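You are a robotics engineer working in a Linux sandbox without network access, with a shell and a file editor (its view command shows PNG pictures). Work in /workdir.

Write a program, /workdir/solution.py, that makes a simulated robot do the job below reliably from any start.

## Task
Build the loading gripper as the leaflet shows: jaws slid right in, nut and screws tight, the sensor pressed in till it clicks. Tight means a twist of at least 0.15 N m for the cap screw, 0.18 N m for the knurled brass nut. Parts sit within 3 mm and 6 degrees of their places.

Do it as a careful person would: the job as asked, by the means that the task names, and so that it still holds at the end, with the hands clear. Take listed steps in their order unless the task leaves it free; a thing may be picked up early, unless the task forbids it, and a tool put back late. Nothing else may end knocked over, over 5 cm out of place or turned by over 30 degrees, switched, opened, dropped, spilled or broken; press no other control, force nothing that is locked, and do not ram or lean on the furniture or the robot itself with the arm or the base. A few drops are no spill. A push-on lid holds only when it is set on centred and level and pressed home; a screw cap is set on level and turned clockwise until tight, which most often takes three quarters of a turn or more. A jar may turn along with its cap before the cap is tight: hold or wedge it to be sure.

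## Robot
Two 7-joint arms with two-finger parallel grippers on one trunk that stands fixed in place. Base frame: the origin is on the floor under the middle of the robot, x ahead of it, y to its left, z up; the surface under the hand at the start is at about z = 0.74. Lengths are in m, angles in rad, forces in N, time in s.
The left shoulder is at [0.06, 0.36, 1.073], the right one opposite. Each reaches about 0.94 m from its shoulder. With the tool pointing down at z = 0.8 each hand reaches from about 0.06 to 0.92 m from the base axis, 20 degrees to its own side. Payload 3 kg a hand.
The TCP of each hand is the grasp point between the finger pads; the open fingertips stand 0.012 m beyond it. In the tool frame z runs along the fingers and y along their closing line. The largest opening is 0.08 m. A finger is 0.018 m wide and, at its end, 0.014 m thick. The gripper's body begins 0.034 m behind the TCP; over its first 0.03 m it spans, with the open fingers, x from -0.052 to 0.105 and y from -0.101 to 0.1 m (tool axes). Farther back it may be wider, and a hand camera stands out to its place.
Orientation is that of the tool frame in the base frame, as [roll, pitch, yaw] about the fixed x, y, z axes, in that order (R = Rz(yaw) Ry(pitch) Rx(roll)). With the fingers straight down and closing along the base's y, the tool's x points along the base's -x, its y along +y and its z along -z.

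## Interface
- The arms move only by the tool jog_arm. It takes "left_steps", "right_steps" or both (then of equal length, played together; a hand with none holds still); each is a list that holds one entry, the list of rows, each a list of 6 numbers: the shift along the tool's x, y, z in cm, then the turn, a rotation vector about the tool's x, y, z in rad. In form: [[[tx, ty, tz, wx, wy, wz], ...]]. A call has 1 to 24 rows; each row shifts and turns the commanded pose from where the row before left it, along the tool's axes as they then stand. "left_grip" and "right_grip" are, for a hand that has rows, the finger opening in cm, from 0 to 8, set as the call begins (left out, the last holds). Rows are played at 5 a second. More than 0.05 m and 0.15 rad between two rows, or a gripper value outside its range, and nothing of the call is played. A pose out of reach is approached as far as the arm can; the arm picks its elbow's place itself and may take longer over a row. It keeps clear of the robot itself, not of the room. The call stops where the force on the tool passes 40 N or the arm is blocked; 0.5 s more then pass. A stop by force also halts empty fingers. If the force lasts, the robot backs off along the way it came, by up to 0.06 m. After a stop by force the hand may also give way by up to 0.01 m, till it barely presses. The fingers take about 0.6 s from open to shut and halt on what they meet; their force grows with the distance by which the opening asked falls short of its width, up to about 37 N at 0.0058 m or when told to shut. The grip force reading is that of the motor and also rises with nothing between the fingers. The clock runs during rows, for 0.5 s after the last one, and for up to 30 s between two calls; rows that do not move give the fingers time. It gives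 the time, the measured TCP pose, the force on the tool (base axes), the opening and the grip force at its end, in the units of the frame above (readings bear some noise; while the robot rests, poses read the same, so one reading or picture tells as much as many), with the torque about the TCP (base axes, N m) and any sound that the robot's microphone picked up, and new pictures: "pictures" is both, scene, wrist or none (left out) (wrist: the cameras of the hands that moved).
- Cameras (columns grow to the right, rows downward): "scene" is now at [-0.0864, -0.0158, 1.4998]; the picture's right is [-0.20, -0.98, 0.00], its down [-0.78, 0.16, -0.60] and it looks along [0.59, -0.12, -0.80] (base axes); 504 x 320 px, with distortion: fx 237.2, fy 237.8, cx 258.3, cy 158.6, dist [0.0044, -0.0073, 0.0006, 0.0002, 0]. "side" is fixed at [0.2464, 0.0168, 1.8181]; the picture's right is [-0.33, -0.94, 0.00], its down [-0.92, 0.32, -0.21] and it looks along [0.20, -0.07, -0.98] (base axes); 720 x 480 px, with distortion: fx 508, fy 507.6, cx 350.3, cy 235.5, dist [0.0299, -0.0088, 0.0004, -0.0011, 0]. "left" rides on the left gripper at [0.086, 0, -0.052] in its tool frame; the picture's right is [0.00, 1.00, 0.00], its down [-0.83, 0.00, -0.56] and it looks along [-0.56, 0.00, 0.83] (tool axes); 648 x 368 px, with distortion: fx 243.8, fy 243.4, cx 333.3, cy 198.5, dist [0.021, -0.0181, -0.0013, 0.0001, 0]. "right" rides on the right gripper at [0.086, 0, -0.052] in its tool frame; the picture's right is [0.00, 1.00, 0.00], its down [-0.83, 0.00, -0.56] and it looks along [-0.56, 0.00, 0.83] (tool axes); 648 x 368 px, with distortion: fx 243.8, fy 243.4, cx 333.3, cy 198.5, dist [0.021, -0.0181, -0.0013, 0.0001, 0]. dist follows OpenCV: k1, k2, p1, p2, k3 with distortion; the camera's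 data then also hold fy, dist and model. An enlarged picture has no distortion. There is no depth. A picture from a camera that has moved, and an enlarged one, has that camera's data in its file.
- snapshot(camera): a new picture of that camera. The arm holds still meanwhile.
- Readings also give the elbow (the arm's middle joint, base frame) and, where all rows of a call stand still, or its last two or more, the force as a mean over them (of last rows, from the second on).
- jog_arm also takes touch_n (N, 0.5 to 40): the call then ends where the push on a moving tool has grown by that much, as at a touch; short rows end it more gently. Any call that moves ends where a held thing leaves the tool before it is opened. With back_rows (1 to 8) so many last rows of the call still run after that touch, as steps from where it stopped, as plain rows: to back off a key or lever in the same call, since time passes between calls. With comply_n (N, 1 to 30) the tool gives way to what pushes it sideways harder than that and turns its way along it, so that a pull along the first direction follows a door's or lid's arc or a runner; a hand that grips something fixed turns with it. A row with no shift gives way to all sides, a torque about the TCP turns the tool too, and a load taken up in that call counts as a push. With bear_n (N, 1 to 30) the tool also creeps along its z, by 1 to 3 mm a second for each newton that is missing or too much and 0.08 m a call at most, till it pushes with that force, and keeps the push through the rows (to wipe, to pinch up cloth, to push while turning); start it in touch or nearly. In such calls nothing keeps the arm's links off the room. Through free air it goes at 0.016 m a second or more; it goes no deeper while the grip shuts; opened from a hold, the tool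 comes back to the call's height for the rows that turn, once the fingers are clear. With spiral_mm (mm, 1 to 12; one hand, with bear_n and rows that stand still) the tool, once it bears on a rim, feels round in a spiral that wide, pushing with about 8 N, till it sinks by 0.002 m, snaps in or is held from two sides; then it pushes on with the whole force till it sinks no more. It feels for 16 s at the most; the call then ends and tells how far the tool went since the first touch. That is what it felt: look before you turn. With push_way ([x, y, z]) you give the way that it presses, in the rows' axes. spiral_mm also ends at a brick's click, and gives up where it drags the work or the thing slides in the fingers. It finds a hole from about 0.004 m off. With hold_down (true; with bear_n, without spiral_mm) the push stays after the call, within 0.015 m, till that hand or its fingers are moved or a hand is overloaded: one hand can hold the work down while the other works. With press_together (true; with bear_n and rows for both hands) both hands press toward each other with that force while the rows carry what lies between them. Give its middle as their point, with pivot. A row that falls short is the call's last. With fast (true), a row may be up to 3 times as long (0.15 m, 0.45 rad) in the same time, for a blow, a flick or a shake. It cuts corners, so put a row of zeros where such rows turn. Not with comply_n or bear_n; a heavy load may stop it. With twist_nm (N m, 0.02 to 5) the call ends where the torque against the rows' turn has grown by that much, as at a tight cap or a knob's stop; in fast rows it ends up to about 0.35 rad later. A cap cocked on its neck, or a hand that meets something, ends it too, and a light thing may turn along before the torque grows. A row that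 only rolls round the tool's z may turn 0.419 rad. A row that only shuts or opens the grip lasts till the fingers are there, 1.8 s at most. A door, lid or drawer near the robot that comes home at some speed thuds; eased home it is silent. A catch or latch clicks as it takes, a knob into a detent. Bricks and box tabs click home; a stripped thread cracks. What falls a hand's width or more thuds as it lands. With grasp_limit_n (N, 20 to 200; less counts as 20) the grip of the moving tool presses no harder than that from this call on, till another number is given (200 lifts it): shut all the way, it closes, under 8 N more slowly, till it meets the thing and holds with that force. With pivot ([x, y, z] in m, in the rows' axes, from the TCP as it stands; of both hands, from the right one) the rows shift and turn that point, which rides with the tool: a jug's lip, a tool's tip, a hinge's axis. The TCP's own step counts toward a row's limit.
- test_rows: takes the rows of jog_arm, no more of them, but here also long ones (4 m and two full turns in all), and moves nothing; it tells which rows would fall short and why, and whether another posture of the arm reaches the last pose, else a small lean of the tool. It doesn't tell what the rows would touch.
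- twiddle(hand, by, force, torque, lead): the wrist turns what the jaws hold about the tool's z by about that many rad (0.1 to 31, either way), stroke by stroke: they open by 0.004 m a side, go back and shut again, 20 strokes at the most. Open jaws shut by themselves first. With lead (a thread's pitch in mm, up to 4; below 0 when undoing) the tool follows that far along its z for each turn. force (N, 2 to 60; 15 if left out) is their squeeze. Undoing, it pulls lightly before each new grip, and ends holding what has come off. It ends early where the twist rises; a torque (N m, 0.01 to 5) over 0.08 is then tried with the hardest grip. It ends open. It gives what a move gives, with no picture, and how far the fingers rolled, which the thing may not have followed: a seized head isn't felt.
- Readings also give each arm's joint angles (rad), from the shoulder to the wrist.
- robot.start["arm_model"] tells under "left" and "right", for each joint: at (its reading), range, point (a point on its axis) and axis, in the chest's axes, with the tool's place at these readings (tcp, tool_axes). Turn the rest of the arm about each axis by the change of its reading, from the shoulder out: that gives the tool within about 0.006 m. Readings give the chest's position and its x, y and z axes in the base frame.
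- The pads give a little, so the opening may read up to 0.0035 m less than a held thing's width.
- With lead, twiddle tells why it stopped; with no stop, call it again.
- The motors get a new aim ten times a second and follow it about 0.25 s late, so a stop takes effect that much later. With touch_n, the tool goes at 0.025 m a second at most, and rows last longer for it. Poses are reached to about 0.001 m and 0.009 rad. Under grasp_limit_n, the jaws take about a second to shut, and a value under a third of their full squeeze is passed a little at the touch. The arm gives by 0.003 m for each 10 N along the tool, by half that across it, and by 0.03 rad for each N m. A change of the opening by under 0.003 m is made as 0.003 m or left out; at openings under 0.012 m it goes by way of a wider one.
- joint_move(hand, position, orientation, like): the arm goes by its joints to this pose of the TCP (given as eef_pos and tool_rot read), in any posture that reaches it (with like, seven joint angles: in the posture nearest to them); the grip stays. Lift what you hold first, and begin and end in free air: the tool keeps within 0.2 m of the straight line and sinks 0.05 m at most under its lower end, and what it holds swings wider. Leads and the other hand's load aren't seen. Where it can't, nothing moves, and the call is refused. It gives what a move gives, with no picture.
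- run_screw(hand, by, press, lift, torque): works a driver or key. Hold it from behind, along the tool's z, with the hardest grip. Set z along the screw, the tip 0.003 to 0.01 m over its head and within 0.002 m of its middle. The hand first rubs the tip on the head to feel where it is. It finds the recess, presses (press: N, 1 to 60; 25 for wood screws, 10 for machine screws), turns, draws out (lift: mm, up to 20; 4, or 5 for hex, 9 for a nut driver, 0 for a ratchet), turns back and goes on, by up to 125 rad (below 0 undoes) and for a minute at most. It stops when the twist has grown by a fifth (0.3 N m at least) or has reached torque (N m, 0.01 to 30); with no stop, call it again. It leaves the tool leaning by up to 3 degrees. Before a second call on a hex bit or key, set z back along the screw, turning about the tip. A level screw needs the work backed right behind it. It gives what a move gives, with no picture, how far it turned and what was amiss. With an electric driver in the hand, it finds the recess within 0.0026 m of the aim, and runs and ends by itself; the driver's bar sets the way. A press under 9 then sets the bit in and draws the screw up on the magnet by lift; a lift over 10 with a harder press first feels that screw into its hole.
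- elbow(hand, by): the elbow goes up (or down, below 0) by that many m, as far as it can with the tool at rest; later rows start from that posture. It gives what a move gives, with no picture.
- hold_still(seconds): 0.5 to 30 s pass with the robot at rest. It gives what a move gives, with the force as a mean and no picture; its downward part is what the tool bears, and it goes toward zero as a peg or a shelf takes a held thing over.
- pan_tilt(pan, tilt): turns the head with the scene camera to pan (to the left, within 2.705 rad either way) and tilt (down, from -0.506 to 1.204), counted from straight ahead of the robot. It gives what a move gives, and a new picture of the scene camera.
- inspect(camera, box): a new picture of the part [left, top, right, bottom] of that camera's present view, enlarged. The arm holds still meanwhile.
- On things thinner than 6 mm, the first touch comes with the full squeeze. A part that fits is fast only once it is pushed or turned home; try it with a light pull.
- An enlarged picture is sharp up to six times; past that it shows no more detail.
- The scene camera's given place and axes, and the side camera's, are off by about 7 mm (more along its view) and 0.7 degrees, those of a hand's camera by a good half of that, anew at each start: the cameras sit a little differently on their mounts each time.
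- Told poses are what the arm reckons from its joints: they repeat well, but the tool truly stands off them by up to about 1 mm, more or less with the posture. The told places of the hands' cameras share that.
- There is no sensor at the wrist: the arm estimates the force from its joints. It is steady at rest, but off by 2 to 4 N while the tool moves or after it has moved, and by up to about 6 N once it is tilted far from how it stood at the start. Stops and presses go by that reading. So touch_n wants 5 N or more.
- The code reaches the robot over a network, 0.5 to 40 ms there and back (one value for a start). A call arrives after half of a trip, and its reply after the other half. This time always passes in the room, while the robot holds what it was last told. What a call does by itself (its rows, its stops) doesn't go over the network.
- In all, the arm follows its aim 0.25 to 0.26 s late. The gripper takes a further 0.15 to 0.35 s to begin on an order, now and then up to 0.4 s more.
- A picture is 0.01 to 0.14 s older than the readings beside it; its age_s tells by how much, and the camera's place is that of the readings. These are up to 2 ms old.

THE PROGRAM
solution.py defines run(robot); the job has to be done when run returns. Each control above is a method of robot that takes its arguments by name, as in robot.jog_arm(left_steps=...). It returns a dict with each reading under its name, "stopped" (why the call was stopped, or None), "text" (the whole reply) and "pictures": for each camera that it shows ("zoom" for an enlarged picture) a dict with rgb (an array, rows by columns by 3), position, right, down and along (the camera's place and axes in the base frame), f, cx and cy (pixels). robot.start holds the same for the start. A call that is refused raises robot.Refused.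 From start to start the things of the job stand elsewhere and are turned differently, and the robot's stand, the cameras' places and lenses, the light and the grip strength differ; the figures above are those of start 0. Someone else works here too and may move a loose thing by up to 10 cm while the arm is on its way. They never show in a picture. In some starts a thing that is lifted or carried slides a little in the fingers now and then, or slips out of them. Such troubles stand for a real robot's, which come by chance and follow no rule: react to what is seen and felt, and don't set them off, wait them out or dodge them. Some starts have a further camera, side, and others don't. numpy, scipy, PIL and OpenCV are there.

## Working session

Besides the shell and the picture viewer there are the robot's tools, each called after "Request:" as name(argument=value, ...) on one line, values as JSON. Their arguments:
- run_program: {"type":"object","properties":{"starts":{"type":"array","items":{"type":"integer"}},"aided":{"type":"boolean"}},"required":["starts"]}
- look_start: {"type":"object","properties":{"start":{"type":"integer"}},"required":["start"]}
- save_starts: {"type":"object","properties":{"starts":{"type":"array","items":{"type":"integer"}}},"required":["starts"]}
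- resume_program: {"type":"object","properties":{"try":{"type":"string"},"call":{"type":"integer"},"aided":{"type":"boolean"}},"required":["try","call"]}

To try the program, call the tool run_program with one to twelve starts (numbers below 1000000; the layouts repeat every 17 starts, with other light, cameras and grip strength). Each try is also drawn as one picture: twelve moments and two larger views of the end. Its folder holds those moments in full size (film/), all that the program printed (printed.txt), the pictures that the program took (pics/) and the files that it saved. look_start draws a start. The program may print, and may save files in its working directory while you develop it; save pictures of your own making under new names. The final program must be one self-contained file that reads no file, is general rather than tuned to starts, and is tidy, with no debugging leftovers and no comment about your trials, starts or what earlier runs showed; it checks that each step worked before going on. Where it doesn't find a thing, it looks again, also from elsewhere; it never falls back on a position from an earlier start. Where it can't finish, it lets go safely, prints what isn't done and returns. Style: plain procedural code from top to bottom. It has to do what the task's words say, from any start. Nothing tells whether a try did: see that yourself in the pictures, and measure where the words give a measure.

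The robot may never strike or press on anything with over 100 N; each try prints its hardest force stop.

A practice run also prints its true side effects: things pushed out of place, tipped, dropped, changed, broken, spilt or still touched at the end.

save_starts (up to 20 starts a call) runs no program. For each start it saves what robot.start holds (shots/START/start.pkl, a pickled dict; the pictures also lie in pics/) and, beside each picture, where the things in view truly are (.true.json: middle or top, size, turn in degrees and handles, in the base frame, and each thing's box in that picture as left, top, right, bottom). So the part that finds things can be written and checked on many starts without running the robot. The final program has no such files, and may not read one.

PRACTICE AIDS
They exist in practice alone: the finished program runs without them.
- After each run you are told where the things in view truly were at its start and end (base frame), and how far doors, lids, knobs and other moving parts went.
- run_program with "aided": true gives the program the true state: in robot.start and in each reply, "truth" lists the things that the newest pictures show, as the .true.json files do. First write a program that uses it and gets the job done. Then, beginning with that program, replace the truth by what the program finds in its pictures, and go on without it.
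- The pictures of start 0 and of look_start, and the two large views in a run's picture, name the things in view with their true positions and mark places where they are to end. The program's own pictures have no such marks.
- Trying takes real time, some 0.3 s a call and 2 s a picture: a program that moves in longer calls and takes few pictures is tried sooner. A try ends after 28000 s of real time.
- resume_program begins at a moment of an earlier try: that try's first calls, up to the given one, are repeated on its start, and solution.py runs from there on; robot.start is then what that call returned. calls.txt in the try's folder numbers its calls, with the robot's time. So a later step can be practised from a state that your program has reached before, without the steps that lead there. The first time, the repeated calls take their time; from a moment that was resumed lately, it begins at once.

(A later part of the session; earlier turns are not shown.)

```bash
cd /workdir && cat src/60_carry.py
```

```text
# ---------------------------------------------------------------- measuring from near by

def close_up(hand, thing, margin=8 * MM, pose=None):
    return zoom_on(hand, apply(thing['pose'] if pose is None else pose, SHAPES[thing['kind']]['corners']), margin)


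def follow(things, old, new):
    """Moves things along with something whose pose has changed."""
    for thing in things:
        thing['pose'] = squared(new @ inv(old) @ thing['pose'])


def resight_body(hand):
    """Measures the body afresh with this hand's camera; all that sits on it follows."""
    chuck, shape = things_of('chuck')[0], SHAPES['chuck']
    view = zoom_on(hand, apply(chuck['pose'], shape['corners'][shape['corners'][:, 2] > -1 * MM]), 0)
    seen, share = fit_pose(view, shape, chuck['pose'], [1 * MM, 1 * MM, 1 * MM, 1e-5, 1e-5, 0.005], screens(view, chuck), 2.5 * MM)
    note('  body', gap(chuck['pose'], seen) / MM, round(share, 2))
    if share > 0.35:
        follow(things_of('chuck', 'holder', 'plate') + things_of(*KINDS, at='fitted'), chuck['pose'], seen)
    return seen


def still_there(view, thing):
    shape, others = SHAPES[thing['kind']], screens(view, thing)
    if shown_share(view, shape, thing['pose'], others) < 0.85:
        return True
    starts = (thing['pose'], scan(view, shape, thing['pose'], 7 * MM, others=others)[1])
    return any(likeness(view, shape, settle(view, shape, start, others), others) > 0.25 for start in starts)


def review(hand):
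    """Looks whether the loose things near the hand are still where they were."""
    view = photograph(hand, WIDE)
    near = [thing for thing in state['things'] if thing['at'] == 'table' and np.linalg.norm((thing['pose'] - tool(hand))[:2, 3]) < 0.22]
    gone = [thing for thing in near if not still_there(view, thing) and not still_there(close_up(hand, thing, 15 * MM), thing)]
    for thing in gone:
        show(view, SHAPES[thing['kind']], thing['pose'])
        forget(thing)
    if gone:
        raise Trouble(f'the {gone[0]["kind"]} has been moved')


def sight_loose(hand, thing):
    """Measures a loose thing. Returns the move that leads from its old pose to the new."""
    view, shape = close_up(hand, thing), SHAPES[thing['kind']]
    others, propped = screens(view, thing), thing.get('propped')
    starts = [thing['pose'], scan(view, shape, thing['pose'], 6 * MM, others=others, coloured=False)[1]]
    poses = [settle(view, shape, settle(view, shape, start, others, 3 * MM, propped), others, 1 * MM, propped) for start in starts]
    score, seen = max(((edge_share(view, shape, pose, others), pose) for pose in poses), key=lambda pair: pair[0])
    if abs(seen[2, 2]) > 0.99:
        seen = unspun(thing['kind'], seen, thing['pose'])
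    note('  sight', thing['kind'], gap(thing['pose'], seen) / MM, round(score, 2))
    show(view, shape, seen, others)
    if score < 0.35:
        forget(thing)
        review(hand)
        raise Trouble(f'the {thing["kind"]} is not where it was')
    change, thing['pose'] = seen @ inv(thing['pose']), seen
    if score > 0.6:
        thing.pop('score', None)
    return change


def spun_starts(thing, pose):
    """The poses from which to fit a thing: the star may have spun about its round hub."""
    return [pose @ turn(Z * angle * DEG) for angle in (range(-24, 25, 3) if thing['kind'] == 'star' else [0])]


def fit_held(view, thing, pose):
    """The score and pose of a thing that may have slid and turned between the pads; the least change is the likeliest."""
    shape, others, pads = SHAPES[thing['kind']], screens(view, thing), view['tool'] @ shift(z=7 * MM)

    def rated(start):
        seen = fit_pose(view, shape, start, [2 * MM, 0.3 * MM, 2 * MM, 0.01, 0.06, 0.01], others, 1 * MM, pads)[0]
        slide = gap(pads, seen @ inv(pose) @ pads)
        return edge_share(view, shape, seen, others) - 8 * np.linalg.norm(slide[:3]) - 0.3 * np.linalg.norm(slide[3:]), seen
    rolled = [pads @ turn(X * angle) @ inv(pads) @ pose for angle in (-0.02, -0.01, 0.01, 0.02) if thing['kind'] == 'key']
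    best = max(map(rated, spun_starts(thing, pose) + rolled), key=lambda pair: pair[0])
    for angles, reach in (([0], 4 * MM), (range(-30, 31, 3), 9 * MM)):
        if best[0] < 0.8 or len(angles) == 1:
            tried = [scan(view, shape, pads @ turn(Y * angle * DEG) @ inv(pads) @ pose, reach, pads[:3, [0, 2]].T, others, False) for angle in angles]
            best = max([best] + [rated(start) for start in best_of(tried, 4)], key=lambda pair: pair[0])
    return best


def sight_held(hand):
    """Measures how the held thing sits in the fingers."""
    thing, hold = state['held'][hand]
    shape = SHAPES[thing['kind']]
    view = close_up(hand, thing, 7 * MM, tool(hand) @ hold)
    score, seen = fit_held(view, thing, view['tool'] @ hold)
    seen = unspun(thing['kind'], seen, view['tool'] @ hold)
    note('  held', gap(view['tool'] @ shift(z=7 * MM), seen @ inv(hold) @ shift(z=7 * MM)) / MM, round(score, 2), reading(hand, 'width') / MM)
    show(view, shape, seen, screens(view, thing))
    swung = thing['kind'] == 'key' and np.all(seen_edges(view, shape, seen)[0][:, 2] > 15 * MM)  # its tip is behind its handle
    if score < 0.55 or swung:
        thing['puts'] = np.inf
        raise Trouble(f'it is not clear how the {thing["kind"]} sits in the fingers')
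    state['held'][hand] = (thing, inv(view['tool']) @ seen)


def riders(thing):
    """The jaw, finger and screw that slide in a slot together with this one of them."""
    body = pose_of('chuck')[:3, 3]
    return [other for other in things_of('jaw', 'finger', 'screw', at='fitted')
            if unit((other['pose'][:3, 3] - body)[:2]) @ unit((thing['pose'][:3, 3] - body)[:2]) > 0]


def swivel(angle):
    """A finger's turn about its pin, in its own axes."""
    return shift(13 * MM) @ turn(Z * angle) @ shift(-13 * MM)


def sight_slider(hand, thing):
    """Measures a jaw, or the finger on it, wherever along its slot it stands; its riders follow. Returns its pose."""
    group, shape, old = riders(thing), SHAPES[thing['kind']], thing['pose']
    unscrewed = thing['kind'] == 'finger' and len(group) == 2
    for slides, angles in (([0], []), (range(-12, 25, 3), range(-30, 31, 4) if unscrewed else [])):
        view = zoom_on(hand, np.vstack([apply(old @ shift(x * MM), shape['corners']) for x in slides]), 5 * MM)
        tried = []
        for x, angle in [(x, 0) for x in slides] + [(x, angle) for x in (-2, 1, 4) for angle in angles]:
            start = old @ shift(x * MM) @ swivel(angle * DEG)
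            others = screens(view, *group) + [(other, start @ inv(old) @ at) for other, at in solids_of(group) if at is not old]
            seen = fit_pose(view, shape, start, [1 * MM, 1 * MM, 0.3 * MM, 0.002, 0.002, 0.02], others, 2 * MM)[0]
            tried.append((edge_share(view, shape, seen, others) - 0.05 * bool(angle), seen))
        score, seen = max(tried, key=lambda pair: pair[0])
        note('  slider', thing['kind'], gap(old, seen) / MM, round(score, 2))
        show(view, shape, seen, others)
        if score > 0.7 and np.linalg.norm(gap(old, seen)[:3]) < 2 * MM:
            break
    if score < 0.4:
        raise Trouble(f'the {thing["kind"]} is not to be seen in its place')
    follow(group, old, levelled(seen, old))
    return seen


def sight_base(hand, base):
    """Measures the thing that is to take the held one. Returns its pose."""
    if base['at'] in ('fixed', 'fitted'):
        seen = resight_body(hand)
        if base['kind'] != 'holder':
            return seen if base['kind'] == 'chuck' else sight_slider(hand, base)
    view = close_up(hand, base, 5 * MM)
    shape, others, loose = SHAPES[base['kind']], screens(view, base), base['at'] == 'table'
    if shown_share(view, shape, base['pose'], others) < 0.15:
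        return base['pose']
    starts = [base['pose'], scan(view, shape, base['pose'], 5 * MM, others=others, coloured=False)[1]]
    poses = [fit_pose(view, shape, start, [1 * MM, 1 * MM, (1 if loose else 0.3) * MM, 0.002, 0.002, 0.02], others, 2 * MM)[0]
             for start in starts]
    score, seen = max(((edge_share(view, shape, pose, others) - 0.05 * i, pose) for i, pose in enumerate(poses)), key=lambda pair: pair[0])
    note('  base', base['kind'], gap(base['pose'], seen) / MM, round(score, 2))
    show(view, shape, seen, others)
    if score < 0.3:
        if loose:
            forget(base)
        raise Trouble(f'the {base["kind"]} is not where it was')
    base['pose'] = levelled(seen, base['pose'])
    return seen


def sight_fitted(hand, thing):
    """Measures a thing on the body. Returns its pose and how well that agrees with the picture."""
    resight_body(hand)
    view, shape = close_up(hand, thing, 10 * MM), SHAPES[thing['kind']]
    others, outward = screens(view, thing), unit(np.cross(Z, thing['pose'][:3, 1]))
    starts = [scan(view, shape, thing['pose'], 9 * MM, (outward, Z), others, False)[1]] + spun_starts(thing, thing['pose'])
    poses = [unspun(thing['kind'], fit_pose(view, shape, start, [2 * MM] * 3 + [0.01, 0.01, 0.1], others, 2.5 * MM)[0], start)
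             for start in starts]
    score, seen = max(((edge_share(view, shape, pose, others) - 0.08 * (i == 0), pose) for i, pose in enumerate(poses)),
                      key=lambda pair: pair[0])
    note('  fitted', thing['kind'], gap(thing['pose'], seen) / MM, round(score, 2))
    show(view, shape, seen, others)
    return seen, score


def look_at(thing):
    """Brings a camera to look at a thing on the body from outside. Returns the hand."""
    point = middle_of(thing)
    out = point - pose_of('chuck')[:3, 3]
    yaws = np.arctan2(out[1], out[0]) + np.pi + np.arange(-30, 31, 15) * DEG if np.linalg.norm(out[:2]) > 0.02 else np.arange(12) * 30 * DEG
    height = max(point[2] + 0.08, pose_of('chuck')[2, 3] + 0.115)
    hand = go_over(easiest([shift(*point[:2], height) @ turn(Z * yaw) @ DOWN for yaw in yaws], 0.06), 0)[0]
    if reading(hand, 'width') < 0.055:
        grip(hand, 0.06)
    return hand


def sits(thing, seen, score):
    """Whether the thing was seen in its place; the star's turn about the post is seen to apart."""
    off = gap(thing['pose'], seen)
    turned = np.linalg.norm(off[3:5] if thing['kind'] == 'star' else off[3:])
    return score > 0.35 and np.linalg.norm(off[:2]) < 2.2 * MM and abs(off[2]) < 2.5 * MM and turned < 5 * DEG


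def confirm(hand, thing):
    """Checks that a thing that has been fitted sits in its place; if not, it counts as loose again."""
    seen, score = sight_fitted(hand, thing)
    if not sits(thing, seen, score):
        seen, score = sight_fitted(look_at(thing), thing)
    if sits(thing, seen, score) or (thing['kind'] == 'jaw' and score > 0.35 and abs(gap(thing['pose'], seen)[2]) < 2.5 * MM):
        thing['pose'] = levelled(seen, thing['pose'])
        return
    thing.update(pose=seen, at='table')
    if score < 0.5:
        forget(thing)
    raise Trouble(f'the {thing["kind"]} does not sit in its place')


# ---------------------------------------------------------------- taking and leaving things

def arrive(hand, target, speed=0.1, **options):
    """A straight move in free air."""
    for _ in range(3):
        reply = move(hand, target, speed, **options)
        if reply['stopped']:
            raise Trouble(f'the {hand} hand met something: {reply["stopped"]}')
        miss = gap(tool(hand), target)
        note('  arrive', miss / MM)
        if np.linalg.norm(miss[:3]) < 1.1 * MM + speed / 100 and np.linalg.norm(miss[3:]) < 0.011:
            return
        state['aim'][hand] = tool(hand)
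        options.pop('opening', None)
    if np.linalg.norm(miss[:3]) > 2.5 * MM:
        raise Trouble(f'the {hand} hand cannot get there')


def creep(hand, target, speed, force=8.0):
    """A slow straight move that ends at a touch. Returns how far the hand stayed short of the target.

    The force reading drifts as the arm moves, so a touch counts only if the hand is held up a second time."""
    for _ in range(2):
        reply = move(hand, target, speed, touch_n=force)
        short = np.linalg.norm(gap(tool(hand), target)[:3])
        note('  creep', gap(tool(hand), target) / MM, reading(hand, 'force'), (reply['stopped'] or '')[:60])
        if not reply['stopped'] or short < 2 * MM:
            break
        speed = min(speed, 0.006)
    return short


def grip(hand, opening, squeeze=200):
    jog(hand, [STILL], opening, grasp_limit_n=squeeze)
    return float(reading(hand, 'width'))


def take(leg):
    thing, hand, pose = leg['thing'], leg['hand'], leg['from']
    thing.setdefault('tried', []).append((hand, leg['grip']))
    travel(hand, hover_over(pose @ leg['grip']), leg['from joints'])
    if reading(hand, 'width') < 0.055:
        grip(hand, 0.06)
    review(hand)
    pose = sight_loose(hand, thing) @ pose
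    tip = apply(pose @ leg['grip'], [(x, 0, 12 * MM) for x in (-9 * MM, 9 * MM)])[:, 2].min()
    over = apply(pose, SHAPES[thing['kind']]['corners'])[:, 2].max() + 8 * MM - tip
    arrive(hand, raised(pose @ leg['grip'], over), 0.15, opening=leg['width'] + 2 * PLAY)
    pose = sight_loose(hand, thing) @ pose
    grasp = pose @ leg['grip']
    arrive(hand, raised(grasp, over - 4 * MM), 0.03)
    if creep(hand, raised(grasp, 3 * MM), 0.025) > 2 * MM or creep(hand, grasp, 0.005) > 2 * MM:
        raise Trouble(f'the fingers came down on something by the {thing["kind"]}')
    aside = gap(tool(hand), grasp)[:3] * [1, 0, 1]
    width = grip(hand, 0, 20 if thing['kind'] == 'buffer' else 200)
    note('  grip', width / MM, reading(hand, 'grip_force'), reading(hand, 'force'))
    if width < 2.5 * MM:
        forget(thing)
    if not (2.5 * MM if 'rough' in leg else leg['width'] - 4 * MM) <= width < leg['width'] + 1.5 * MM:
        raise Trouble(f'the fingers missed the {thing["kind"]}')
    state['held'][hand] = (thing, shift(*aside) @ inv(leg['grip']))
    thing.update(at='hand', propped=False, puts=np.inf if 'rough' in leg else 0)
    lifted = raised(grasp, 0.02)
    jog(hand, rows_to(state['aim'][hand], lifted, 0.035) + rows_to(lifted, hover_over(grasp), 0.1))


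def let_go(hand, pose, at):
    """Opens the fingers on a thing that then rests at this pose, and draws the hand up."""
    thing = state['held'].pop(hand)[0]
    thing.update(pose=pose, at=at)
    grip(hand, reading(hand, 'width') + 2 * PLAY + 1 * MM)
    move(hand, raised(tool(hand), 0.02), 0.05)
    move(hand, hover_over(tool(hand)), 0.15, opening=0.06)


def has_slid(leg):
    slide = gap(np.eye(4), shift(z=-7 * MM) @ state['held'][leg['hand']][1] @ leg['grip'] @ shift(z=7 * MM))
    return np.linalg.norm(slide[:3]) > 2 * MM or np.linalg.norm(slide[3:]) > 4 * DEG


def check_hold(leg):
    sight_held(leg['hand'])
    if has_slid(leg):
        raise Trouble(f'the {state["held"][leg["hand"]][0]["kind"]} has slid in the fingers')


def bring(leg):
    """Carries the held thing over its place and measures both. Returns the thing's pose for letting go, and at rest."""
    hand, place = leg['hand'], leg['site']
    local, lift = inv(place['on']['pose']) @ leg['to'], leg['to'][2, 3] - place['poses'][0][2, 3]
    travel(hand, raised(leg['to'] @ leg['grip'], max(place['entry'] - lift, 0) + place['above']), leg['to joints'])
    base = sight_base(hand, place['on'])
    check_hold(leg)
    return base @ local, raised(base @ local, -lift)


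def downward(hand):
    return (-tool(hand)[2, :3]).tolist()


def enter(leg, mouth, depth):
    """Takes the held thing that far into or over what takes it, feeling for the way if it lands on the rim.

    mouth is the tool's pose when the two just meet. Returns the sideways shift that the tool was led by."""
    hand = leg['hand']
    arrive(hand, raised(mouth, 2.5 * MM), 0.04)
    if creep(hand, raised(mouth, -depth), 0.005, 8) > depth - 2.5 * MM:
        jog(hand, [STILL] * 3, bear_n=9, spiral_mm=3.5, push_way=downward(hand))
        note('  spiral', (tool(hand) - mouth)[:3, 3] / MM, state['now']['text'].splitlines()[-1])
        if mouth[2, 3] - tool(hand)[2, 3] < 2.5 * MM:
            raise Trouble('it does not go in')
        check_hold(leg)
    aside = (tool(hand) - mouth)[:2, 3]
    return shift(*aside * (np.linalg.norm(aside) > 0.7 * MM))


def straighten(hand, finger):
    """With the held screw's tip in its hole, leads a finger that has swivelled on its pin back over the thread. Returns that move."""
    old = finger['pose']
    angle = wrap(heading(inv(old) @ pose_of('chuck')), 120 * DEG)
    note('  swivel', angle / DEG)
    if abs(angle) < 2.5 * DEG:
        return np.eye(4)
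    start = tool(hand)
    for part in (0.25, 0.5, 0.75, 1):
        change = old @ swivel(part * angle) @ inv(old)
        creep(hand, change @ start, 0.004)
    follow(riders(finger), old, change @ old)
    return change


def lower(leg):
    """Sets the held thing down or puts it over or into what takes it."""
    hand, (pose, rest) = leg['hand'], bring(leg)
    back = inv(state['held'][hand][1])
    mouth, end = raised(rest, leg['site']['entry']) @ back, pose @ back
    way = mouth[2, 3] - end[2, 3]
    if way > 4 * MM:
        end = enter(leg, mouth, min(way, 6 * MM)) @ end
    else:
        arrive(hand, raised(end, 4 * MM), 0.04)
    if leg['site']['on']['kind'] == 'finger':
        change = straighten(hand, leg['site']['on'])
        end, rest = change @ end, change @ rest
    if way > 12 * MM and creep(hand, raised(end, 3 * MM), 0.02, 12) > 3 * MM:
        raise Trouble('it does not go down')
    if tool(hand)[2, 3] > end[2, 3] + 0.5 * MM and creep(hand, end, 0.005, 8) > 2.5 * MM:
        raise Trouble('it does not go home')
    let_go(hand, rest, leg['site']['at'])


def put_down(hand):
    """Lays the held thing on an open part of the table by touch, as near to its usual face as can be, and each time turned anew."""
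    thing, hold = state['held'][hand]
    shape, (_, (leaning,), (height,)) = SHAPES[thing['kind']], laying_down(thing['kind'], inv(hold)[None])
    state['spin'] += 137 * DEG
    centred = shift(*-apply(leaning @ hold, shape['middle'])[:2]) @ leaning
    way = None
    for aside in (0.15 + 0.08 * np.sin(state['spin']), 0.3, 0):
        spot = shift(*open_spot(hand, (0.47, aside * SIDE[hand]), shape['radius']), state['table'] + height)
        poses = [spot @ turn(Z * state['spin']) @ spin @ centred for spin in SPINS]
        for choice in (poses[:8], poses):
            way = way or easiest(choice, float(reading(hand, 'width')), hands=[hand], lifts=(0, 2, 5, 10, 20))
    pose = go_over(way, np.linalg.norm(apply(hold, shape['corners']), axis=1).max() + 0.02)[1]
    note('put down', thing['kind'], pose[:3, 3], pose[:3, 2], (pose @ hold)[2, :3])
    creep(hand, pose, 0.012, 6)
    let_go(hand, tool(hand) @ hold, 'table')
    forget(thing)


def lift_clear(hand):
    """Draws a hand straight up from whatever it was doing; it lets go of what is held fast."""
    state['aim'][hand] = start = tool(hand)
    thing, hold = state['held'].get(hand, (None, np.eye(4)))
    if min(start[2, 3], (start @ hold)[2, 3] + 0.03) > state['table'] + 0.165:
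        return
    if thing and creep(hand, raised(start, 0.025), 0.015, 12) > 5 * MM and tool(hand)[2, 3] < start[2, 3] + 0.01:
        move(hand, start, 0.02)
        let_go(hand, start @ hold, 'table')
        return
    if not thing and reading(hand, 'grip_force') > 10 and reading(hand, 'width') > 2.5 * MM:
        grip(hand, reading(hand, 'width') + 2 * PLAY)
    move(hand, hover_over(tool(hand)), 0.08)


def persist(tries, step, *arguments):
    """Does a step; after a trouble it lifts the hands, looks for what is lost and has another go."""
    for attempt in range(tries):
        try:
            for hand in HANDS if attempt else ():
                lift_clear(hand)
            look_again()
            return step(*arguments)
        except (Trouble, LookupError, ValueError) as trouble:  # the last two: a thing or a fit that a step counts on is missing
            print(f'Trouble: {trouble}.')
            note('TROUBLE', trouble, '' if isinstance(trouble, Trouble) else 'BUG ' + __import__('traceback').format_exc())
    raise Trouble(f'{tries} goes have failed')


def pick_up(kind, goals):
    """Takes a thing of this kind, or one that is in its way. Returns the leg if the thing sits in the hand as planned."""
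    look_again(needed=None if unfitted(kind) else kind)
    if not unfitted(kind):
        raise Trouble(f'a {kind} is nowhere to be seen')
    leg = choose_leg(kind, goals) or clearing_leg(kind)
    take(leg)
    if 'rough' not in leg:
        sight_held(leg['hand'])
        return None if has_slid(leg) else leg


def go_on_with(hand, kind, goals):
    """The next leg for the thing in this hand; if there is none, or too many have failed, the thing is put down."""
    thing = state['held'][hand][0]
    if thing['puts'] < 5:
        sight_held(hand)
        leg = onward_leg(hand, goals if thing['puts'] < 3 and thing['kind'] == kind else [])
        if leg:
            return leg
    put_down(hand)


def carry(kind, places, put):
    """Takes a thing of this kind to one of its places, by way of others if it has to be taken anew, and fits it by put."""
    for _ in range(9):
        goals = places()
        leg = go_on_with(*state['held'], kind, goals) if state['held'] else pick_up(kind, goals)
        if not leg:
            continue
        thing = state['held'][leg['hand']][0]
        thing['puts'] += 1
        if any(leg['site'] is goal for goal in goals):
            put(leg)
            if thing['at'] == 'fitted':
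                confirm(leg['hand'], thing)
            elif thing['at'] == 'stand':
                sight_loose(leg['hand'], thing)
            thing.update(puts=0, tried=[])
            return
        lower(leg)
    raise Trouble(f'the {kind} does not get to its place')
```

```bash
cd /workdir && cat src/70_steps.py; cat dev/debug.py; cat dev/e48.py; cat dev/build.sh
```

```text
# ---------------------------------------------------------------- the steps of the leaflet
# Each step does only what is still to be done, so it can be begun again after a trouble.
# Heights are in mm over the floor of the slots, or over the foot of the part that takes the next.

POST_TOP, STAR_HOME, JAW_OUT, NUT_START, NUT_HOME, SCREW_START, SCREW_HOME, SENSOR_HOME = 49.7, 38, 42, 58.6, 51, -0.5, -7.5, 38
PITCH = 1.25
STAR_LEAD = 2 * DEG  # the nut drags the star round a little as it gets tight
STROKES = ((240, 0), (120, 3), (60, 6))  # turns (degrees) after which the key fits its socket again, and their costs
NUT_TWIST, SCREW_TWIST = 0.25, 0.38  # well over what counts as tight, since the arm only estimates the twist


def slot(i):
    return pose_of('chuck') @ turn(Z * 120 * i * DEG)


def on_slot(kind, i):
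    """The fitted thing of this kind on a slot, or None."""
    return next((thing for thing in things_of(kind, at='fitted') if (inv(slot(i)) @ thing['pose'])[0, 3] > 0), None)


def fit_on_post(kind, height, lifts):
    def places():
        poses = [slot(0) @ shift(z=height * MM) @ turn(Z * (60 * DEG + STAR_LEAD)) @ spin for spin in SPINS[::8 if kind == 'star' else 1]]
        return [site(poses, lifts, on=things_of('chuck')[0], at='fitted', entry=(POST_TOP - height) * MM)]
    if not things_of(kind, at='fitted'):
        carry(kind, places, lower)


def jaw_sites(i):
    return [site([slot(i) @ shift(JAW_OUT * MM)], sweep=[shift(x * MM) for x in (0, 25, 52)], on=things_of('chuck')[0], at='fitted',
                 entry=0, above=0.08)]


def slide_in(leg):
    """Sets the held jaw's nose on the ledge and slides it along its slot to the ring; each go at another height."""
    hand, pose = leg['hand'], bring(leg)[0]
    jaw, hold = state['held'][hand]
    height = (-0.4, 0.0, 0.5)[jaw['puts'] % 3]

    def at(out, higher=0.0):
        return pose @ shift(out * MM, 0, (height + higher) * MM) @ inv(hold)
    arrive(hand, at(51, 3), 0.05)
    creep(hand, at(51), 0.005)
    for out, speed in ((40, 0.007), (22, 0.02), (3, 0.02), (-1.5, 0.004)):
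        if creep(hand, at(out), speed, 14 if out > 0 else 10) > 3.5 * MM:
            creep(hand, at(53, 0.4), 0.008, 20)
            raise Trouble('the jaw sticks in its slot')
    let_go(hand, pose, 'fitted')


def stands_out(thing):
    """How far a jaw, or the finger on it, stands out of its place along the slot."""
    return (thing['pose'] - pose_of('chuck'))[:3, 3] @ thing['pose'][:3, 0] - (JAW_OUT + 6 * (thing['kind'] == 'finger')) * MM


def push_jaw(i):
    """Pushes a jaw that stands out of its place in again with the shut fingers, and checks it."""
    shown = on_slot('finger', i) or on_slot('jaw', i)
    for _ in range(3):
        out = stands_out(shown)
        note('jaw', i, 'out', out / MM)
        if out < 1.4 * MM:
            return
        behind = slot(i) @ shift((JAW_OUT + 26 + 4) * MM + out, 0, 17 * MM)
        poses = [behind @ turn(Y * tilt * DEG) @ shift(9 * MM, 0, 12 * MM) @ spin @ DOWN for tilt in (0, 20) for spin in SPINS[::12]]
        hand, pose = go_over(easiest(poses, lifts=(0, 5) if shown['kind'] == 'jaw' else (0, 7, 14)), 0.07)
        arrive(hand, raised(pose, 0.03), opening=0)
        if creep(hand, pose, 0.02) > 2 * MM:
            raise Trouble('the fingers do not get behind the jaw')
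        creep(hand, shift(*-slot(i)[:3, 0] * (out + 6 * MM)) @ pose, 0.005, 10)
        move(hand, pose, 0.03)
        move(hand, hover_over(pose))
        follow(riders(shown), slot(i), slot(i) @ shift(-out))
        sight_base(look_at(shown), shown)
    raise Trouble('a jaw does not stay in')


def fit_jaws():
    for i in range(3):
        if not on_slot('jaw', i):
            carry('jaw', lambda: jaw_sites(i), slide_in)
            checkpoint(f'jaw{i}')
        push_jaw(i)


def true_star(least, most):
    """Sees to it that the star's arms stand that far ahead of the middles between the slots. Returns whether it had to be turned.

    The fingers turn it by shutting on one arm at the place where that arm belongs."""
    star = things_of('star')[0]
    for count in range(4):
        seen, score = sight_fitted(look_at(star), star)
        if not sits(star, seen, score):
            raise Trouble('the star is not to be seen in its place')
        star['pose'] = levelled(seen, star['pose'])
        ahead = wrap(heading(inv(slot(0)) @ seen) - 60 * DEG, 120 * DEG)
        note('star ahead', ahead / DEG)
        if least < ahead < most:
            return count > 0
        width = 0.01 + 0.09 * abs(ahead - STAR_LEAD)
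        poses = [slot(i) @ turn(Z * (60 * DEG + STAR_LEAD)) @ shift(34 * MM, 0, (STAR_HOME + 11) * MM) @ spin @ DOWN
                 for i in range(3) for spin in SPINS[::12]]
        hand, pose = go_over(easiest(poses, width, star), 0.05)
        local = inv(pose_of('chuck')) @ pose
        resight_body(hand)
        pose = pose_of('chuck') @ local
        arrive(hand, raised(pose, 0.012), 0.05, opening=width + 2 * PLAY)
        if creep(hand, pose, 0.01) > 2 * MM:
            raise Trouble('the fingers came down on the star')
        grip(hand, 0, 20)
        say('  pinch', hand, state['now'])
        grip(hand, width + 2 * PLAY)
        move(hand, hover_over(pose), 0.1)
    raise Trouble('the star does not stay turned as it should')


def fit_star():
    fit_on_post('star', STAR_HOME, (0.3,))
    true_star(STAR_LEAD - 1.5 * DEG, STAR_LEAD + 1.5 * DEG)


def nut_sites():
    return [site([pose_of('chuck') @ shift(z=NUT_START * MM) @ spin for spin in SPINS], on=things_of('chuck')[0], at='fitted',
                 entry=4 * MM, sweep=[turn(-Z * angle) for angle in (0, 1.0, 2.0, 3.1)], centred=True)]


def start_nut(leg):
    """Sets the held nut on its thread and gives it half a turn."""
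    hand, pose = leg['hand'], bring(leg)[0]
    hold = state['held'][hand][1]
    arrive(hand, raised(pose, 7 * MM) @ inv(hold), 0.04)
    creep(hand, raised(pose, 3 * MM) @ inv(hold), 0.005)
    jog(hand, [STILL] * 8, bear_n=6)
    if (tool(hand) @ hold - pose)[2, 3] > 2.2 * MM:
        jog(hand, [STILL] * 3, bear_n=8, spiral_mm=3)
    note('  nut on', gap(pose, tool(hand) @ hold) / MM, reading(hand, 'force'))
    if (tool(hand) @ hold - pose)[2, 3] > 2.2 * MM:
        raise Trouble('the nut does not go on its thread')
    jog(hand, [gap(np.eye(4), hold @ turn(-Z * 0.14) @ inv(hold))] * 22, bear_n=6)
    note('  nut turned', gap(pose, tool(hand) @ hold) / MM, reading(hand, 'force'))
    let_go(hand, raised(pose, -0.5 * MM), 'fitted')


def turn_to_middle(hand, point):
    """The upright tool pose at this point, with the wrist at least a radian from its ends."""
    low, high = joint_range(hand)
    roll = reading(hand, 'joint angles')[6]
    return placed(turn(Z * (heading(tool(hand) @ DOWN) + SIDE[hand] * (np.clip(roll, low[6] + 1, high[6] - 1) - roll))) @ DOWN, point)


def twist_held(hand):
    """Grips, turns on bit by bit while the pads slip over the knurls, and opens. Returns the greatest twist that the nut withstood."""
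    grip(hand, 0)
    loaded = [jog(hand, rolls(0.12, 0.03))[f'{hand}_torque'][2] for _ in range(5)]
    grip(hand, reading(hand, 'width') + 2 * PLAY)
    note('  twist', max(loaded) - reading(hand, 'torque')[2], np.array(loaded) - reading(hand, 'torque')[2])
    return max(loaded) - reading(hand, 'torque')[2]


def tighten_nut(nut):
    poses = [shift(*nut['pose'][:2, 3], nut['pose'][2, 3] + 13.5 * MM) @ spin @ DOWN for spin in SPINS]
    hand = go_over(easiest(poses, 26.6 * MM, nut), 0.05)[0]
    height = (inv(pose_of('chuck')) @ nut['pose'])[2, 3] / MM
    resight_body(hand)
    for _ in range(6):
        grasp = placed(turn(Z * heading(tool(hand) @ DOWN)) @ DOWN, apply(pose_of('chuck'), Z * (height + 13.5) * MM))
        if tool(hand)[2, 3] > grasp[2, 3] + 0.02:
            arrive(hand, raised(grasp, 0.015), 0.06, opening=0.038)
        if creep(hand, grasp, 0.015) > 2 * MM:
            raise Trouble('the fingers came down on the nut')
        reply = call('twiddle', hand=hand, by=31, force=25, lead=PITCH, torque=NUT_TWIST)
        say('  twiddle', hand, reply)
        state['aim'][hand] = tool(hand)
        height = max(height - PITCH * abs(reply['fingers rolled']) / (2 * np.pi), NUT_HOME)
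        nut['pose'] = pose_of('chuck') @ shift(z=height * MM)
        if 'twist' in reply['text'] and height < NUT_HOME + 2:
            arrive(hand, turn_to_middle(hand, apply(pose_of('chuck'), Z * (NUT_HOME + 13.5) * MM)), 0.02)
            if twist_held(hand) > NUT_TWIST:
                break
    else:
        raise Trouble('the nut does not get tight')
    nut['pose'] = pose_of('chuck') @ shift(z=NUT_HOME * MM)
    move(hand, hover_over(tool(hand)), 0.1)
    grip(hand, 0.06)
    seen, score = sight_fitted(hand, nut)
    if not sits(nut, seen, score):
        raise Trouble('the nut is not down on the star')


def fit_nut():
    if not things_of('nut', at='fitted'):
        carry('nut', nut_sites, start_nut)
        checkpoint('nut on')
    tighten_nut(things_of('nut')[0])
    if true_star(-4.5 * DEG, 4.5 * DEG):
        raise Trouble('the star had turned along, so the nut has to be tried again')


def finger_sites(jaw):
    return [site([jaw['pose'] @ shift(6 * MM, 0, 27 * MM)], (0.2,), on=jaw, at='fitted', entry=7 * MM)]


def fit_fingers():
    for i in range(3):
        if not on_slot('finger', i):
            carry('finger', lambda: finger_sites(on_slot('jaw', i)), lower)
            checkpoint(f'finger{i}')


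def screw_sites(finger):
    return [site(alike('screw', finger['pose'] @ shift(z=SCREW_START * MM)), (0, 2), on=finger, at='fitted', entry=(9.5 - SCREW_START) * MM)]


def key_sites(finger, screw):
    """The key's tip a little over the screw's head, with room for a stroke; a leaning hand reaches farther but turns less."""
    tip = shift(*finger['pose'][:2, 3], screw['pose'][2, 3] + 30 * MM)
    return [site([tip @ spin for spin in SPINS], on=finger, screw=screw, at='screw', entry=0, above=0.03, centred=not cost, cost=cost,
                 tilt=27 * DEG, stroke=stroke * DEG, sweep=[turn(-Z * angle * DEG) for angle in np.linspace(0, stroke, 5)]) for stroke, cost in STROKES]


def screw_height(hand, screw, finger):
    """Measures how high the screw's tip stands over the finger's foot (mm)."""
    sight_slider(hand, finger)
    view, shape = close_up(hand, screw, 10 * MM), SHAPES['screw']
    others = screens(view, screw)
    poses = [fit_pose(view, shape, finger['pose'] @ shift(z=z * MM), [0.5 * MM, 0.5 * MM, 2 * MM] + [0.002] * 3, others, 1.5 * MM)[0]
             for z in np.arange(SCREW_HOME, 4, 2)]
    score, seen = max(((edge_share(view, shape, pose, others), pose) for pose in poses), key=lambda pair: pair[0])
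    note('  screw', gap(finger['pose'], seen) / MM, round(score, 2))
    show(view, shape, seen, others)
    if score < 0.35:
        if shown_share(view, shape, screw['pose'], others) > 0.4:
            forget(screw)
        raise Trouble('the screw is not to be seen in its hole')
    screw['pose'] = seen
    return gap(finger['pose'], seen)[2] / MM


def turn_key(hand, angle, step, axis):
    """One stroke with the key pressed on the screw. Returns whether the screw withstood the twist, also when tried slowly."""
    tip = state['held'][hand][1][:3, 3].tolist()
    jog(hand, [STILL] * 5, bear_n=7, push_way=axis.tolist())
    if not jog(hand, rolls(angle, step, axis), bear_n=7, push_way=axis.tolist(), pivot=tip, twist_nm=SCREW_TWIST)['stopped']:
        return False
    jog(hand, rolls(-0.15, 0.05, axis), pivot=tip)
    stopped = jog(hand, rolls(0.45, 0.02, axis), pivot=tip, twist_nm=SCREW_TWIST)['stopped']
    jog(hand, rolls(-0.12, 0.05, axis), pivot=tip)
    return 'torque' in (stopped or '')


def drive(leg):
    """Runs a screw home with the held key, stroke by stroke, and leaves its jaw pushed in."""
    hand, (finger, screw, stroke) = leg['hand'], map(leg['site'].get, ('on', 'screw', 'stroke'))
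    start = bring(leg)[0] @ inv(state['held'][hand][1])
    for count in range(round(68 / stroke)):
        if count % round(17 / stroke) == 0:
            height = screw_height(hand, screw, finger)
        hold = state['held'][hand][1]
        axis, tip = Z if hold[2, 2] < -np.cos(2 * DEG) else -hold[:3, 2], hold[:3, 3]
        start = turn(np.cross(start[:3, :3] @ axis, -Z)) @ start
        arrive(hand, placed(start, apply(finger['pose'], Z * (max(height, SCREW_HOME) + 26) * MM)) @ shift(*-tip), 0.04)
        tight = turn_key(hand, stroke, 0.41 if height > SCREW_HOME + 1.6 else 0.18, axis)
        note('  stroke', count, round(height, 1), (inv(finger['pose']) @ tool(hand) @ shift(*tip))[:3, 3] / MM, reading(hand, 'joint angles')[6], tight)
        if tight:
            move(hand, shift(*-finger['pose'][:3, 0] * (max(stands_out(finger), 0) + 1.2 * MM)) @ state['aim'][hand], 0.004)
        height -= PITCH * stroke / (2 * np.pi)
        turned = wrap(heading(start @ inv(tool(hand))) - stroke / 2) + stroke / 2
        clear = (apply(finger['pose'], Z * (max(height, SCREW_HOME) + 34) * MM) - apply(tool(hand), tip))[2]
        jog(hand, [np.r_[-axis * clear / 2, 0, 0, 0]] * 2 + [STILL] + rolls(-turned, 0.41, axis), pivot=tip.tolist())
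        state['aim'][hand] = tool(hand)
        if tight:
            break
        check_hold(leg)
    move(hand, raised(tool(hand), 0.02), 0.05)
    screw['tight'] = screw_height(hand, screw, finger) < SCREW_HOME + 1 and tight
    move(hand, raised(tool(hand), 0.03))
    if not screw['tight']:
        raise Trouble('the screw is not tight yet')


def fit_screws():
    for i in range(3):
        if not on_slot('screw', i):
            carry('screw', lambda: screw_sites(on_slot('finger', i)), lower)
            checkpoint(f'screw{i}')
    for i in range(3):
        if not on_slot('screw', i).get('tight'):
            carry('key', lambda: key_sites(on_slot('finger', i), on_slot('screw', i)), drive)
            checkpoint(f'tight{i}')


def return_key():
    if not any(abs(heading(key['pose'] @ inv(state['key at first']))) < 15 * DEG for key in things_of('key', at='stand')):
        carry('key', stand_sites, lower)


def clicked():
    return 'snap' in state['sounds'] or 'click' in state['sounds']


def press_sensor(sensor):
    """Presses the sensor home with the shut fingers, harder if it does not click."""
    top = Z * (SENSOR_HOME + 46 + 12) * MM
    hand, pose = go_over(easiest([pose_of('holder') @ shift(*top) @ spin @ DOWN for spin in SPINS], without=sensor), 0.05)
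    resight_body(hand)
    pose = placed(pose, apply(pose_of('holder'), top))
    for force in (22, 33):
        if not clicked():
            arrive(hand, raised(pose, 0.008), 0.04, opening=0)
            move(hand, raised(pose, -(5 + 0.3 * force) * MM), 0.0048, touch_n=force)
            say('  press', hand, state['now'])
            move(hand, raised(pose, 0.012), 0.03)
    move(hand, hover_over(pose), opening=0.06)
    sensor['pose'] = pose_of('holder') @ shift(z=SENSOR_HOME * MM)
    seen, score = sight_fitted(hand, sensor)
    if not sits(sensor, seen, score) or not (clicked() or gap(sensor['pose'], seen)[2] < 0.4 * MM):
        state['sounds'] = ''
        raise Trouble('the sensor has not clicked home')


def sensor_sites():
    holder = things_of('holder')[0]
    return [site(alike('sensor', holder['pose'] @ shift(z=(SENSOR_HOME + 2) * MM)), (0, 3), on=holder, at='fitted', entry=18 * MM)]


def fit_sensor():
    if not things_of('sensor', at='fitted'):
        carry('sensor', sensor_sites, lower)
        state['sounds'] = ''
        checkpoint('sensor in')
    press_sensor(things_of('sensor')[0])


def check_jaws():
    for i in range(3):
        sight_base(look_at(on_slot('finger', i)), on_slot('finger', i))
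        push_jaw(i)


STEPS = [('finding the parts', 2, survey), ('the ring', 8, fit_on_post, 'ring', 0, (0.5, 4, 6, 8, 10)), ('the jaws', 14, fit_jaws),
         ('the buffer', 8, fit_on_post, 'buffer', 24, (0.5, 4)), ('the star', 8, fit_star),
         ('the nut', 8, fit_nut), ('the fingers', 14, fit_fingers), ('the screws', 20, fit_screws), ('the sensor', 8, fit_sensor),
         ('checking the jaws', 4, check_jaws), ('putting the key back', 6, return_key)]


def leave():
    """Leaves nothing in the hands and takes them out of the way."""
    for hand, (thing, _) in list(state['held'].items()):
        if thing['kind'] == 'key' and thing['puts'] < 5 and things_of('stand'):
            return_key()
        else:
            put_down(hand)
    for hand in HANDS:
        travel(hand, parking(hand))


def work(steps):
    for i, (name, *step) in enumerate(steps):
        try:
            persist(*step)
            checkpoint(name)
        except Trouble as trouble:
            print(f'Stopped at {name}: {trouble}. Not done: {", ".join(step[0] for step in steps[i:])}.')
            for hand in HANDS:
                persist(2, lift_clear, hand)
            return
    print('The loading gripper is built.')


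def run(robot):
    begin(robot)
    try:
        work(STEPS)
        persist(3, leave)
    except Trouble as trouble:
        print(f'The hands could not be cleared away: {trouble}.')


import pickle, time
np.set_printoptions(precision=3, suppress=True, linewidth=200)
LOG = open('log.txt', 'w')
def note(*a):
    print(f"[{state['now'].get('clock', 0):.0f} c{state.get('calls', 0)}]", *a, file=LOG, flush=True)
def keep(name, data):
    slim = lambda vs: [{k: v for k, v in w.items() if k in ('rgb', 'camera', 'f', 'centre', 'hand', 'tool', 'opening', 'noise')} for w in vs]
    if name == 'survey': data = [slim(vs) for vs in data]
    if name.startswith('look'): data = slim(data)
    name = name.replace(' ', '_')
    pickle.dump((data, {k: v for k, v in state.items() if k not in ('robot', 'now')}, list(TRUTH.values())), open(name + '.pkl', 'wb'))
TRUTH = {}
plain_call = call
def call(name, **a):
    try: r = plain_call(name, **a)
    except Trouble as e:
        if 'refused' not in str(e): state['calls'] = state.get('calls', 0) + 1; say('DROP ' + name, HANDS[min((0, 1), key=lambda h: reading(HANDS[h], 'width'))], state['now'])
        raise
    state['calls'] = state.get('calls', 0) + 1
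    if r.get('stopped') and 'as much as was asked' not in r['stopped']: note('STOP', name, r['stopped'])
    if 'heard' in r['text']: note('HEARD', [l for l in r['text'].splitlines() if 'heard' in l])
    for t in r.get('truth', []): TRUTH[(t['name'], tuple(t['centre']))] = t
    return r
def show(view, shape, pose, others=()):
    im = (255 * (view['rgb'][..., ::-1] / 255) ** 0.8).astype(np.uint8).copy()
    p, t = seen_edges(view, shape, pose, others)
    if len(p):
        px, n, o, s = find_edges(view, pose, p, t, 3); m, w = choose_edges(o, s, 1.0)
        for (u, v), mm, ww in zip(px, m, w):
            cv2.circle(im, (int(u * 16), int(v * 16)), 14, (0, 255, 0) if abs(mm) < 1.5 and ww > .1 else (255, 0, 255), -1, cv2.LINE_AA, 4)
    cv2.imwrite(f"s{state['calls']:04d}.jpg", im)
    pickle.dump(({k: v for k, v in view.items() if k in ('rgb', 'camera', 'f', 'centre', 'hand', 'tool', 'opening')}, [k for k in SHAPES if SHAPES[k] is shape][0], pose,
                 [(t['kind'], t['pose'], t['at']) for t in state['things']], {h: (t['kind'], p) for h, (t, p) in state['held'].items()}), open(f"s{state['calls']:04d}.pkl", 'wb'))
def checkpoint(name):
    note('CHECKPOINT', name); keep(name, None)
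def resume(robot, f):
    d, st, tr = pickle.load(open(f, 'rb')); state.update(st, robot=robot, now=robot.start); state['at rest'] = False; state.setdefault('sounds', ''); state.setdefault('spin', 0.0); state.setdefault('doubted', []); [l.setdefault('looks', 1) for l in state['lost']]; [t.update(pose=squared(t['pose'])) for t in state['things']]; state.setdefault('aim', {h: tool(h) for h in HANDS})

def say(tag,h,r):
    note(tag,(tool(h)[:3,3]/MM).round(1),round(heading(tool(h))/DEG),'lean',round(np.arccos(min(1,-tool(h)[2,2]))/DEG,1),'F',reading(h,'force'),'T',reading(h,'torque'),'w',reading(h,'width'),reading(h,'grip_force'),
         [l for l in r['text'].splitlines() if not l.startswith(('left_','right_','chest','head','clock','left j','right j'))])

def truth_of(name):
    s = state['robot'].snapshot(camera='left' if not is_parked('left') else 'right')
    return [(t['centre'], t.get('turn'), {k: v for k, v in t.items() if k not in ('centre', 'box', 'name', 'size')}) for t in s.get('truth', []) if name in t['name']]
def run(robot):
    resume(robot, '/workdir/runs/041_start14/the_nut.pkl'); state['calls'] = 349
    nut = things_of('nut')[0]
    poses = [shift(*nut['pose'][:2, 3], nut['pose'][2, 3] + 13.5 * MM) @ spin @ DOWN for spin in SPINS]
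    hand, pose = go_over(easiest(poses, 26.6 * MM, nut), 0.05)
    resight_body(hand)
    arrive(hand, turn_to_middle(hand, apply(pose_of('chuck'), Z * (NUT_HOME + 13.5 + 15) * MM)), 0.04, opening=0.038)
    arrive(hand, turn_to_middle(hand, apply(pose_of('chuck'), Z * (NUT_HOME + 13.5) * MM)), 0.02)
    for a in (-0.06, -0.06, 0.06, 0.06, 0.06, -0.06): 
        jog(hand, rolls(a, 0.03)); note('free', a, reading(hand, 'torque'))
    note(truth_of('nut'), truth_of('star'))
    grip(hand, 0); note('grip', reading(hand, 'grip_force'), reading(hand, 'torque'))
    for k in range(14):
        jog(hand, rolls(-0.03, 0.03)); note('undo', k, round(heading(tool(hand)) / DEG, 1), reading(hand, 'torque'), [t[2] for t in truth_of('nut') + truth_of('star')])
    grip(hand, 0.038); note('open', reading(hand, 'torque'))
    grip(hand, 0); note('grip', reading(hand, 'grip_force'), reading(hand, 'torque'))
    for k in range(26):
        jog(hand, rolls(0.03, 0.03)); note('do', k, round(heading(tool(hand)) / DEG, 1), reading(hand, 'torque'), [t[2] for t in truth_of('nut') + truth_of('star')])
    grip(hand, 0.038); note('open', reading(hand, 'torque'))
#!/bin/bash
# build.sh [dev files...]: joins the sources into solution.py
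cd /workdir; cat src/[0-9]*.py "$@" > solution.py; python3 -c "import ast;ast.parse(open('/workdir/solution.py').read())"
```

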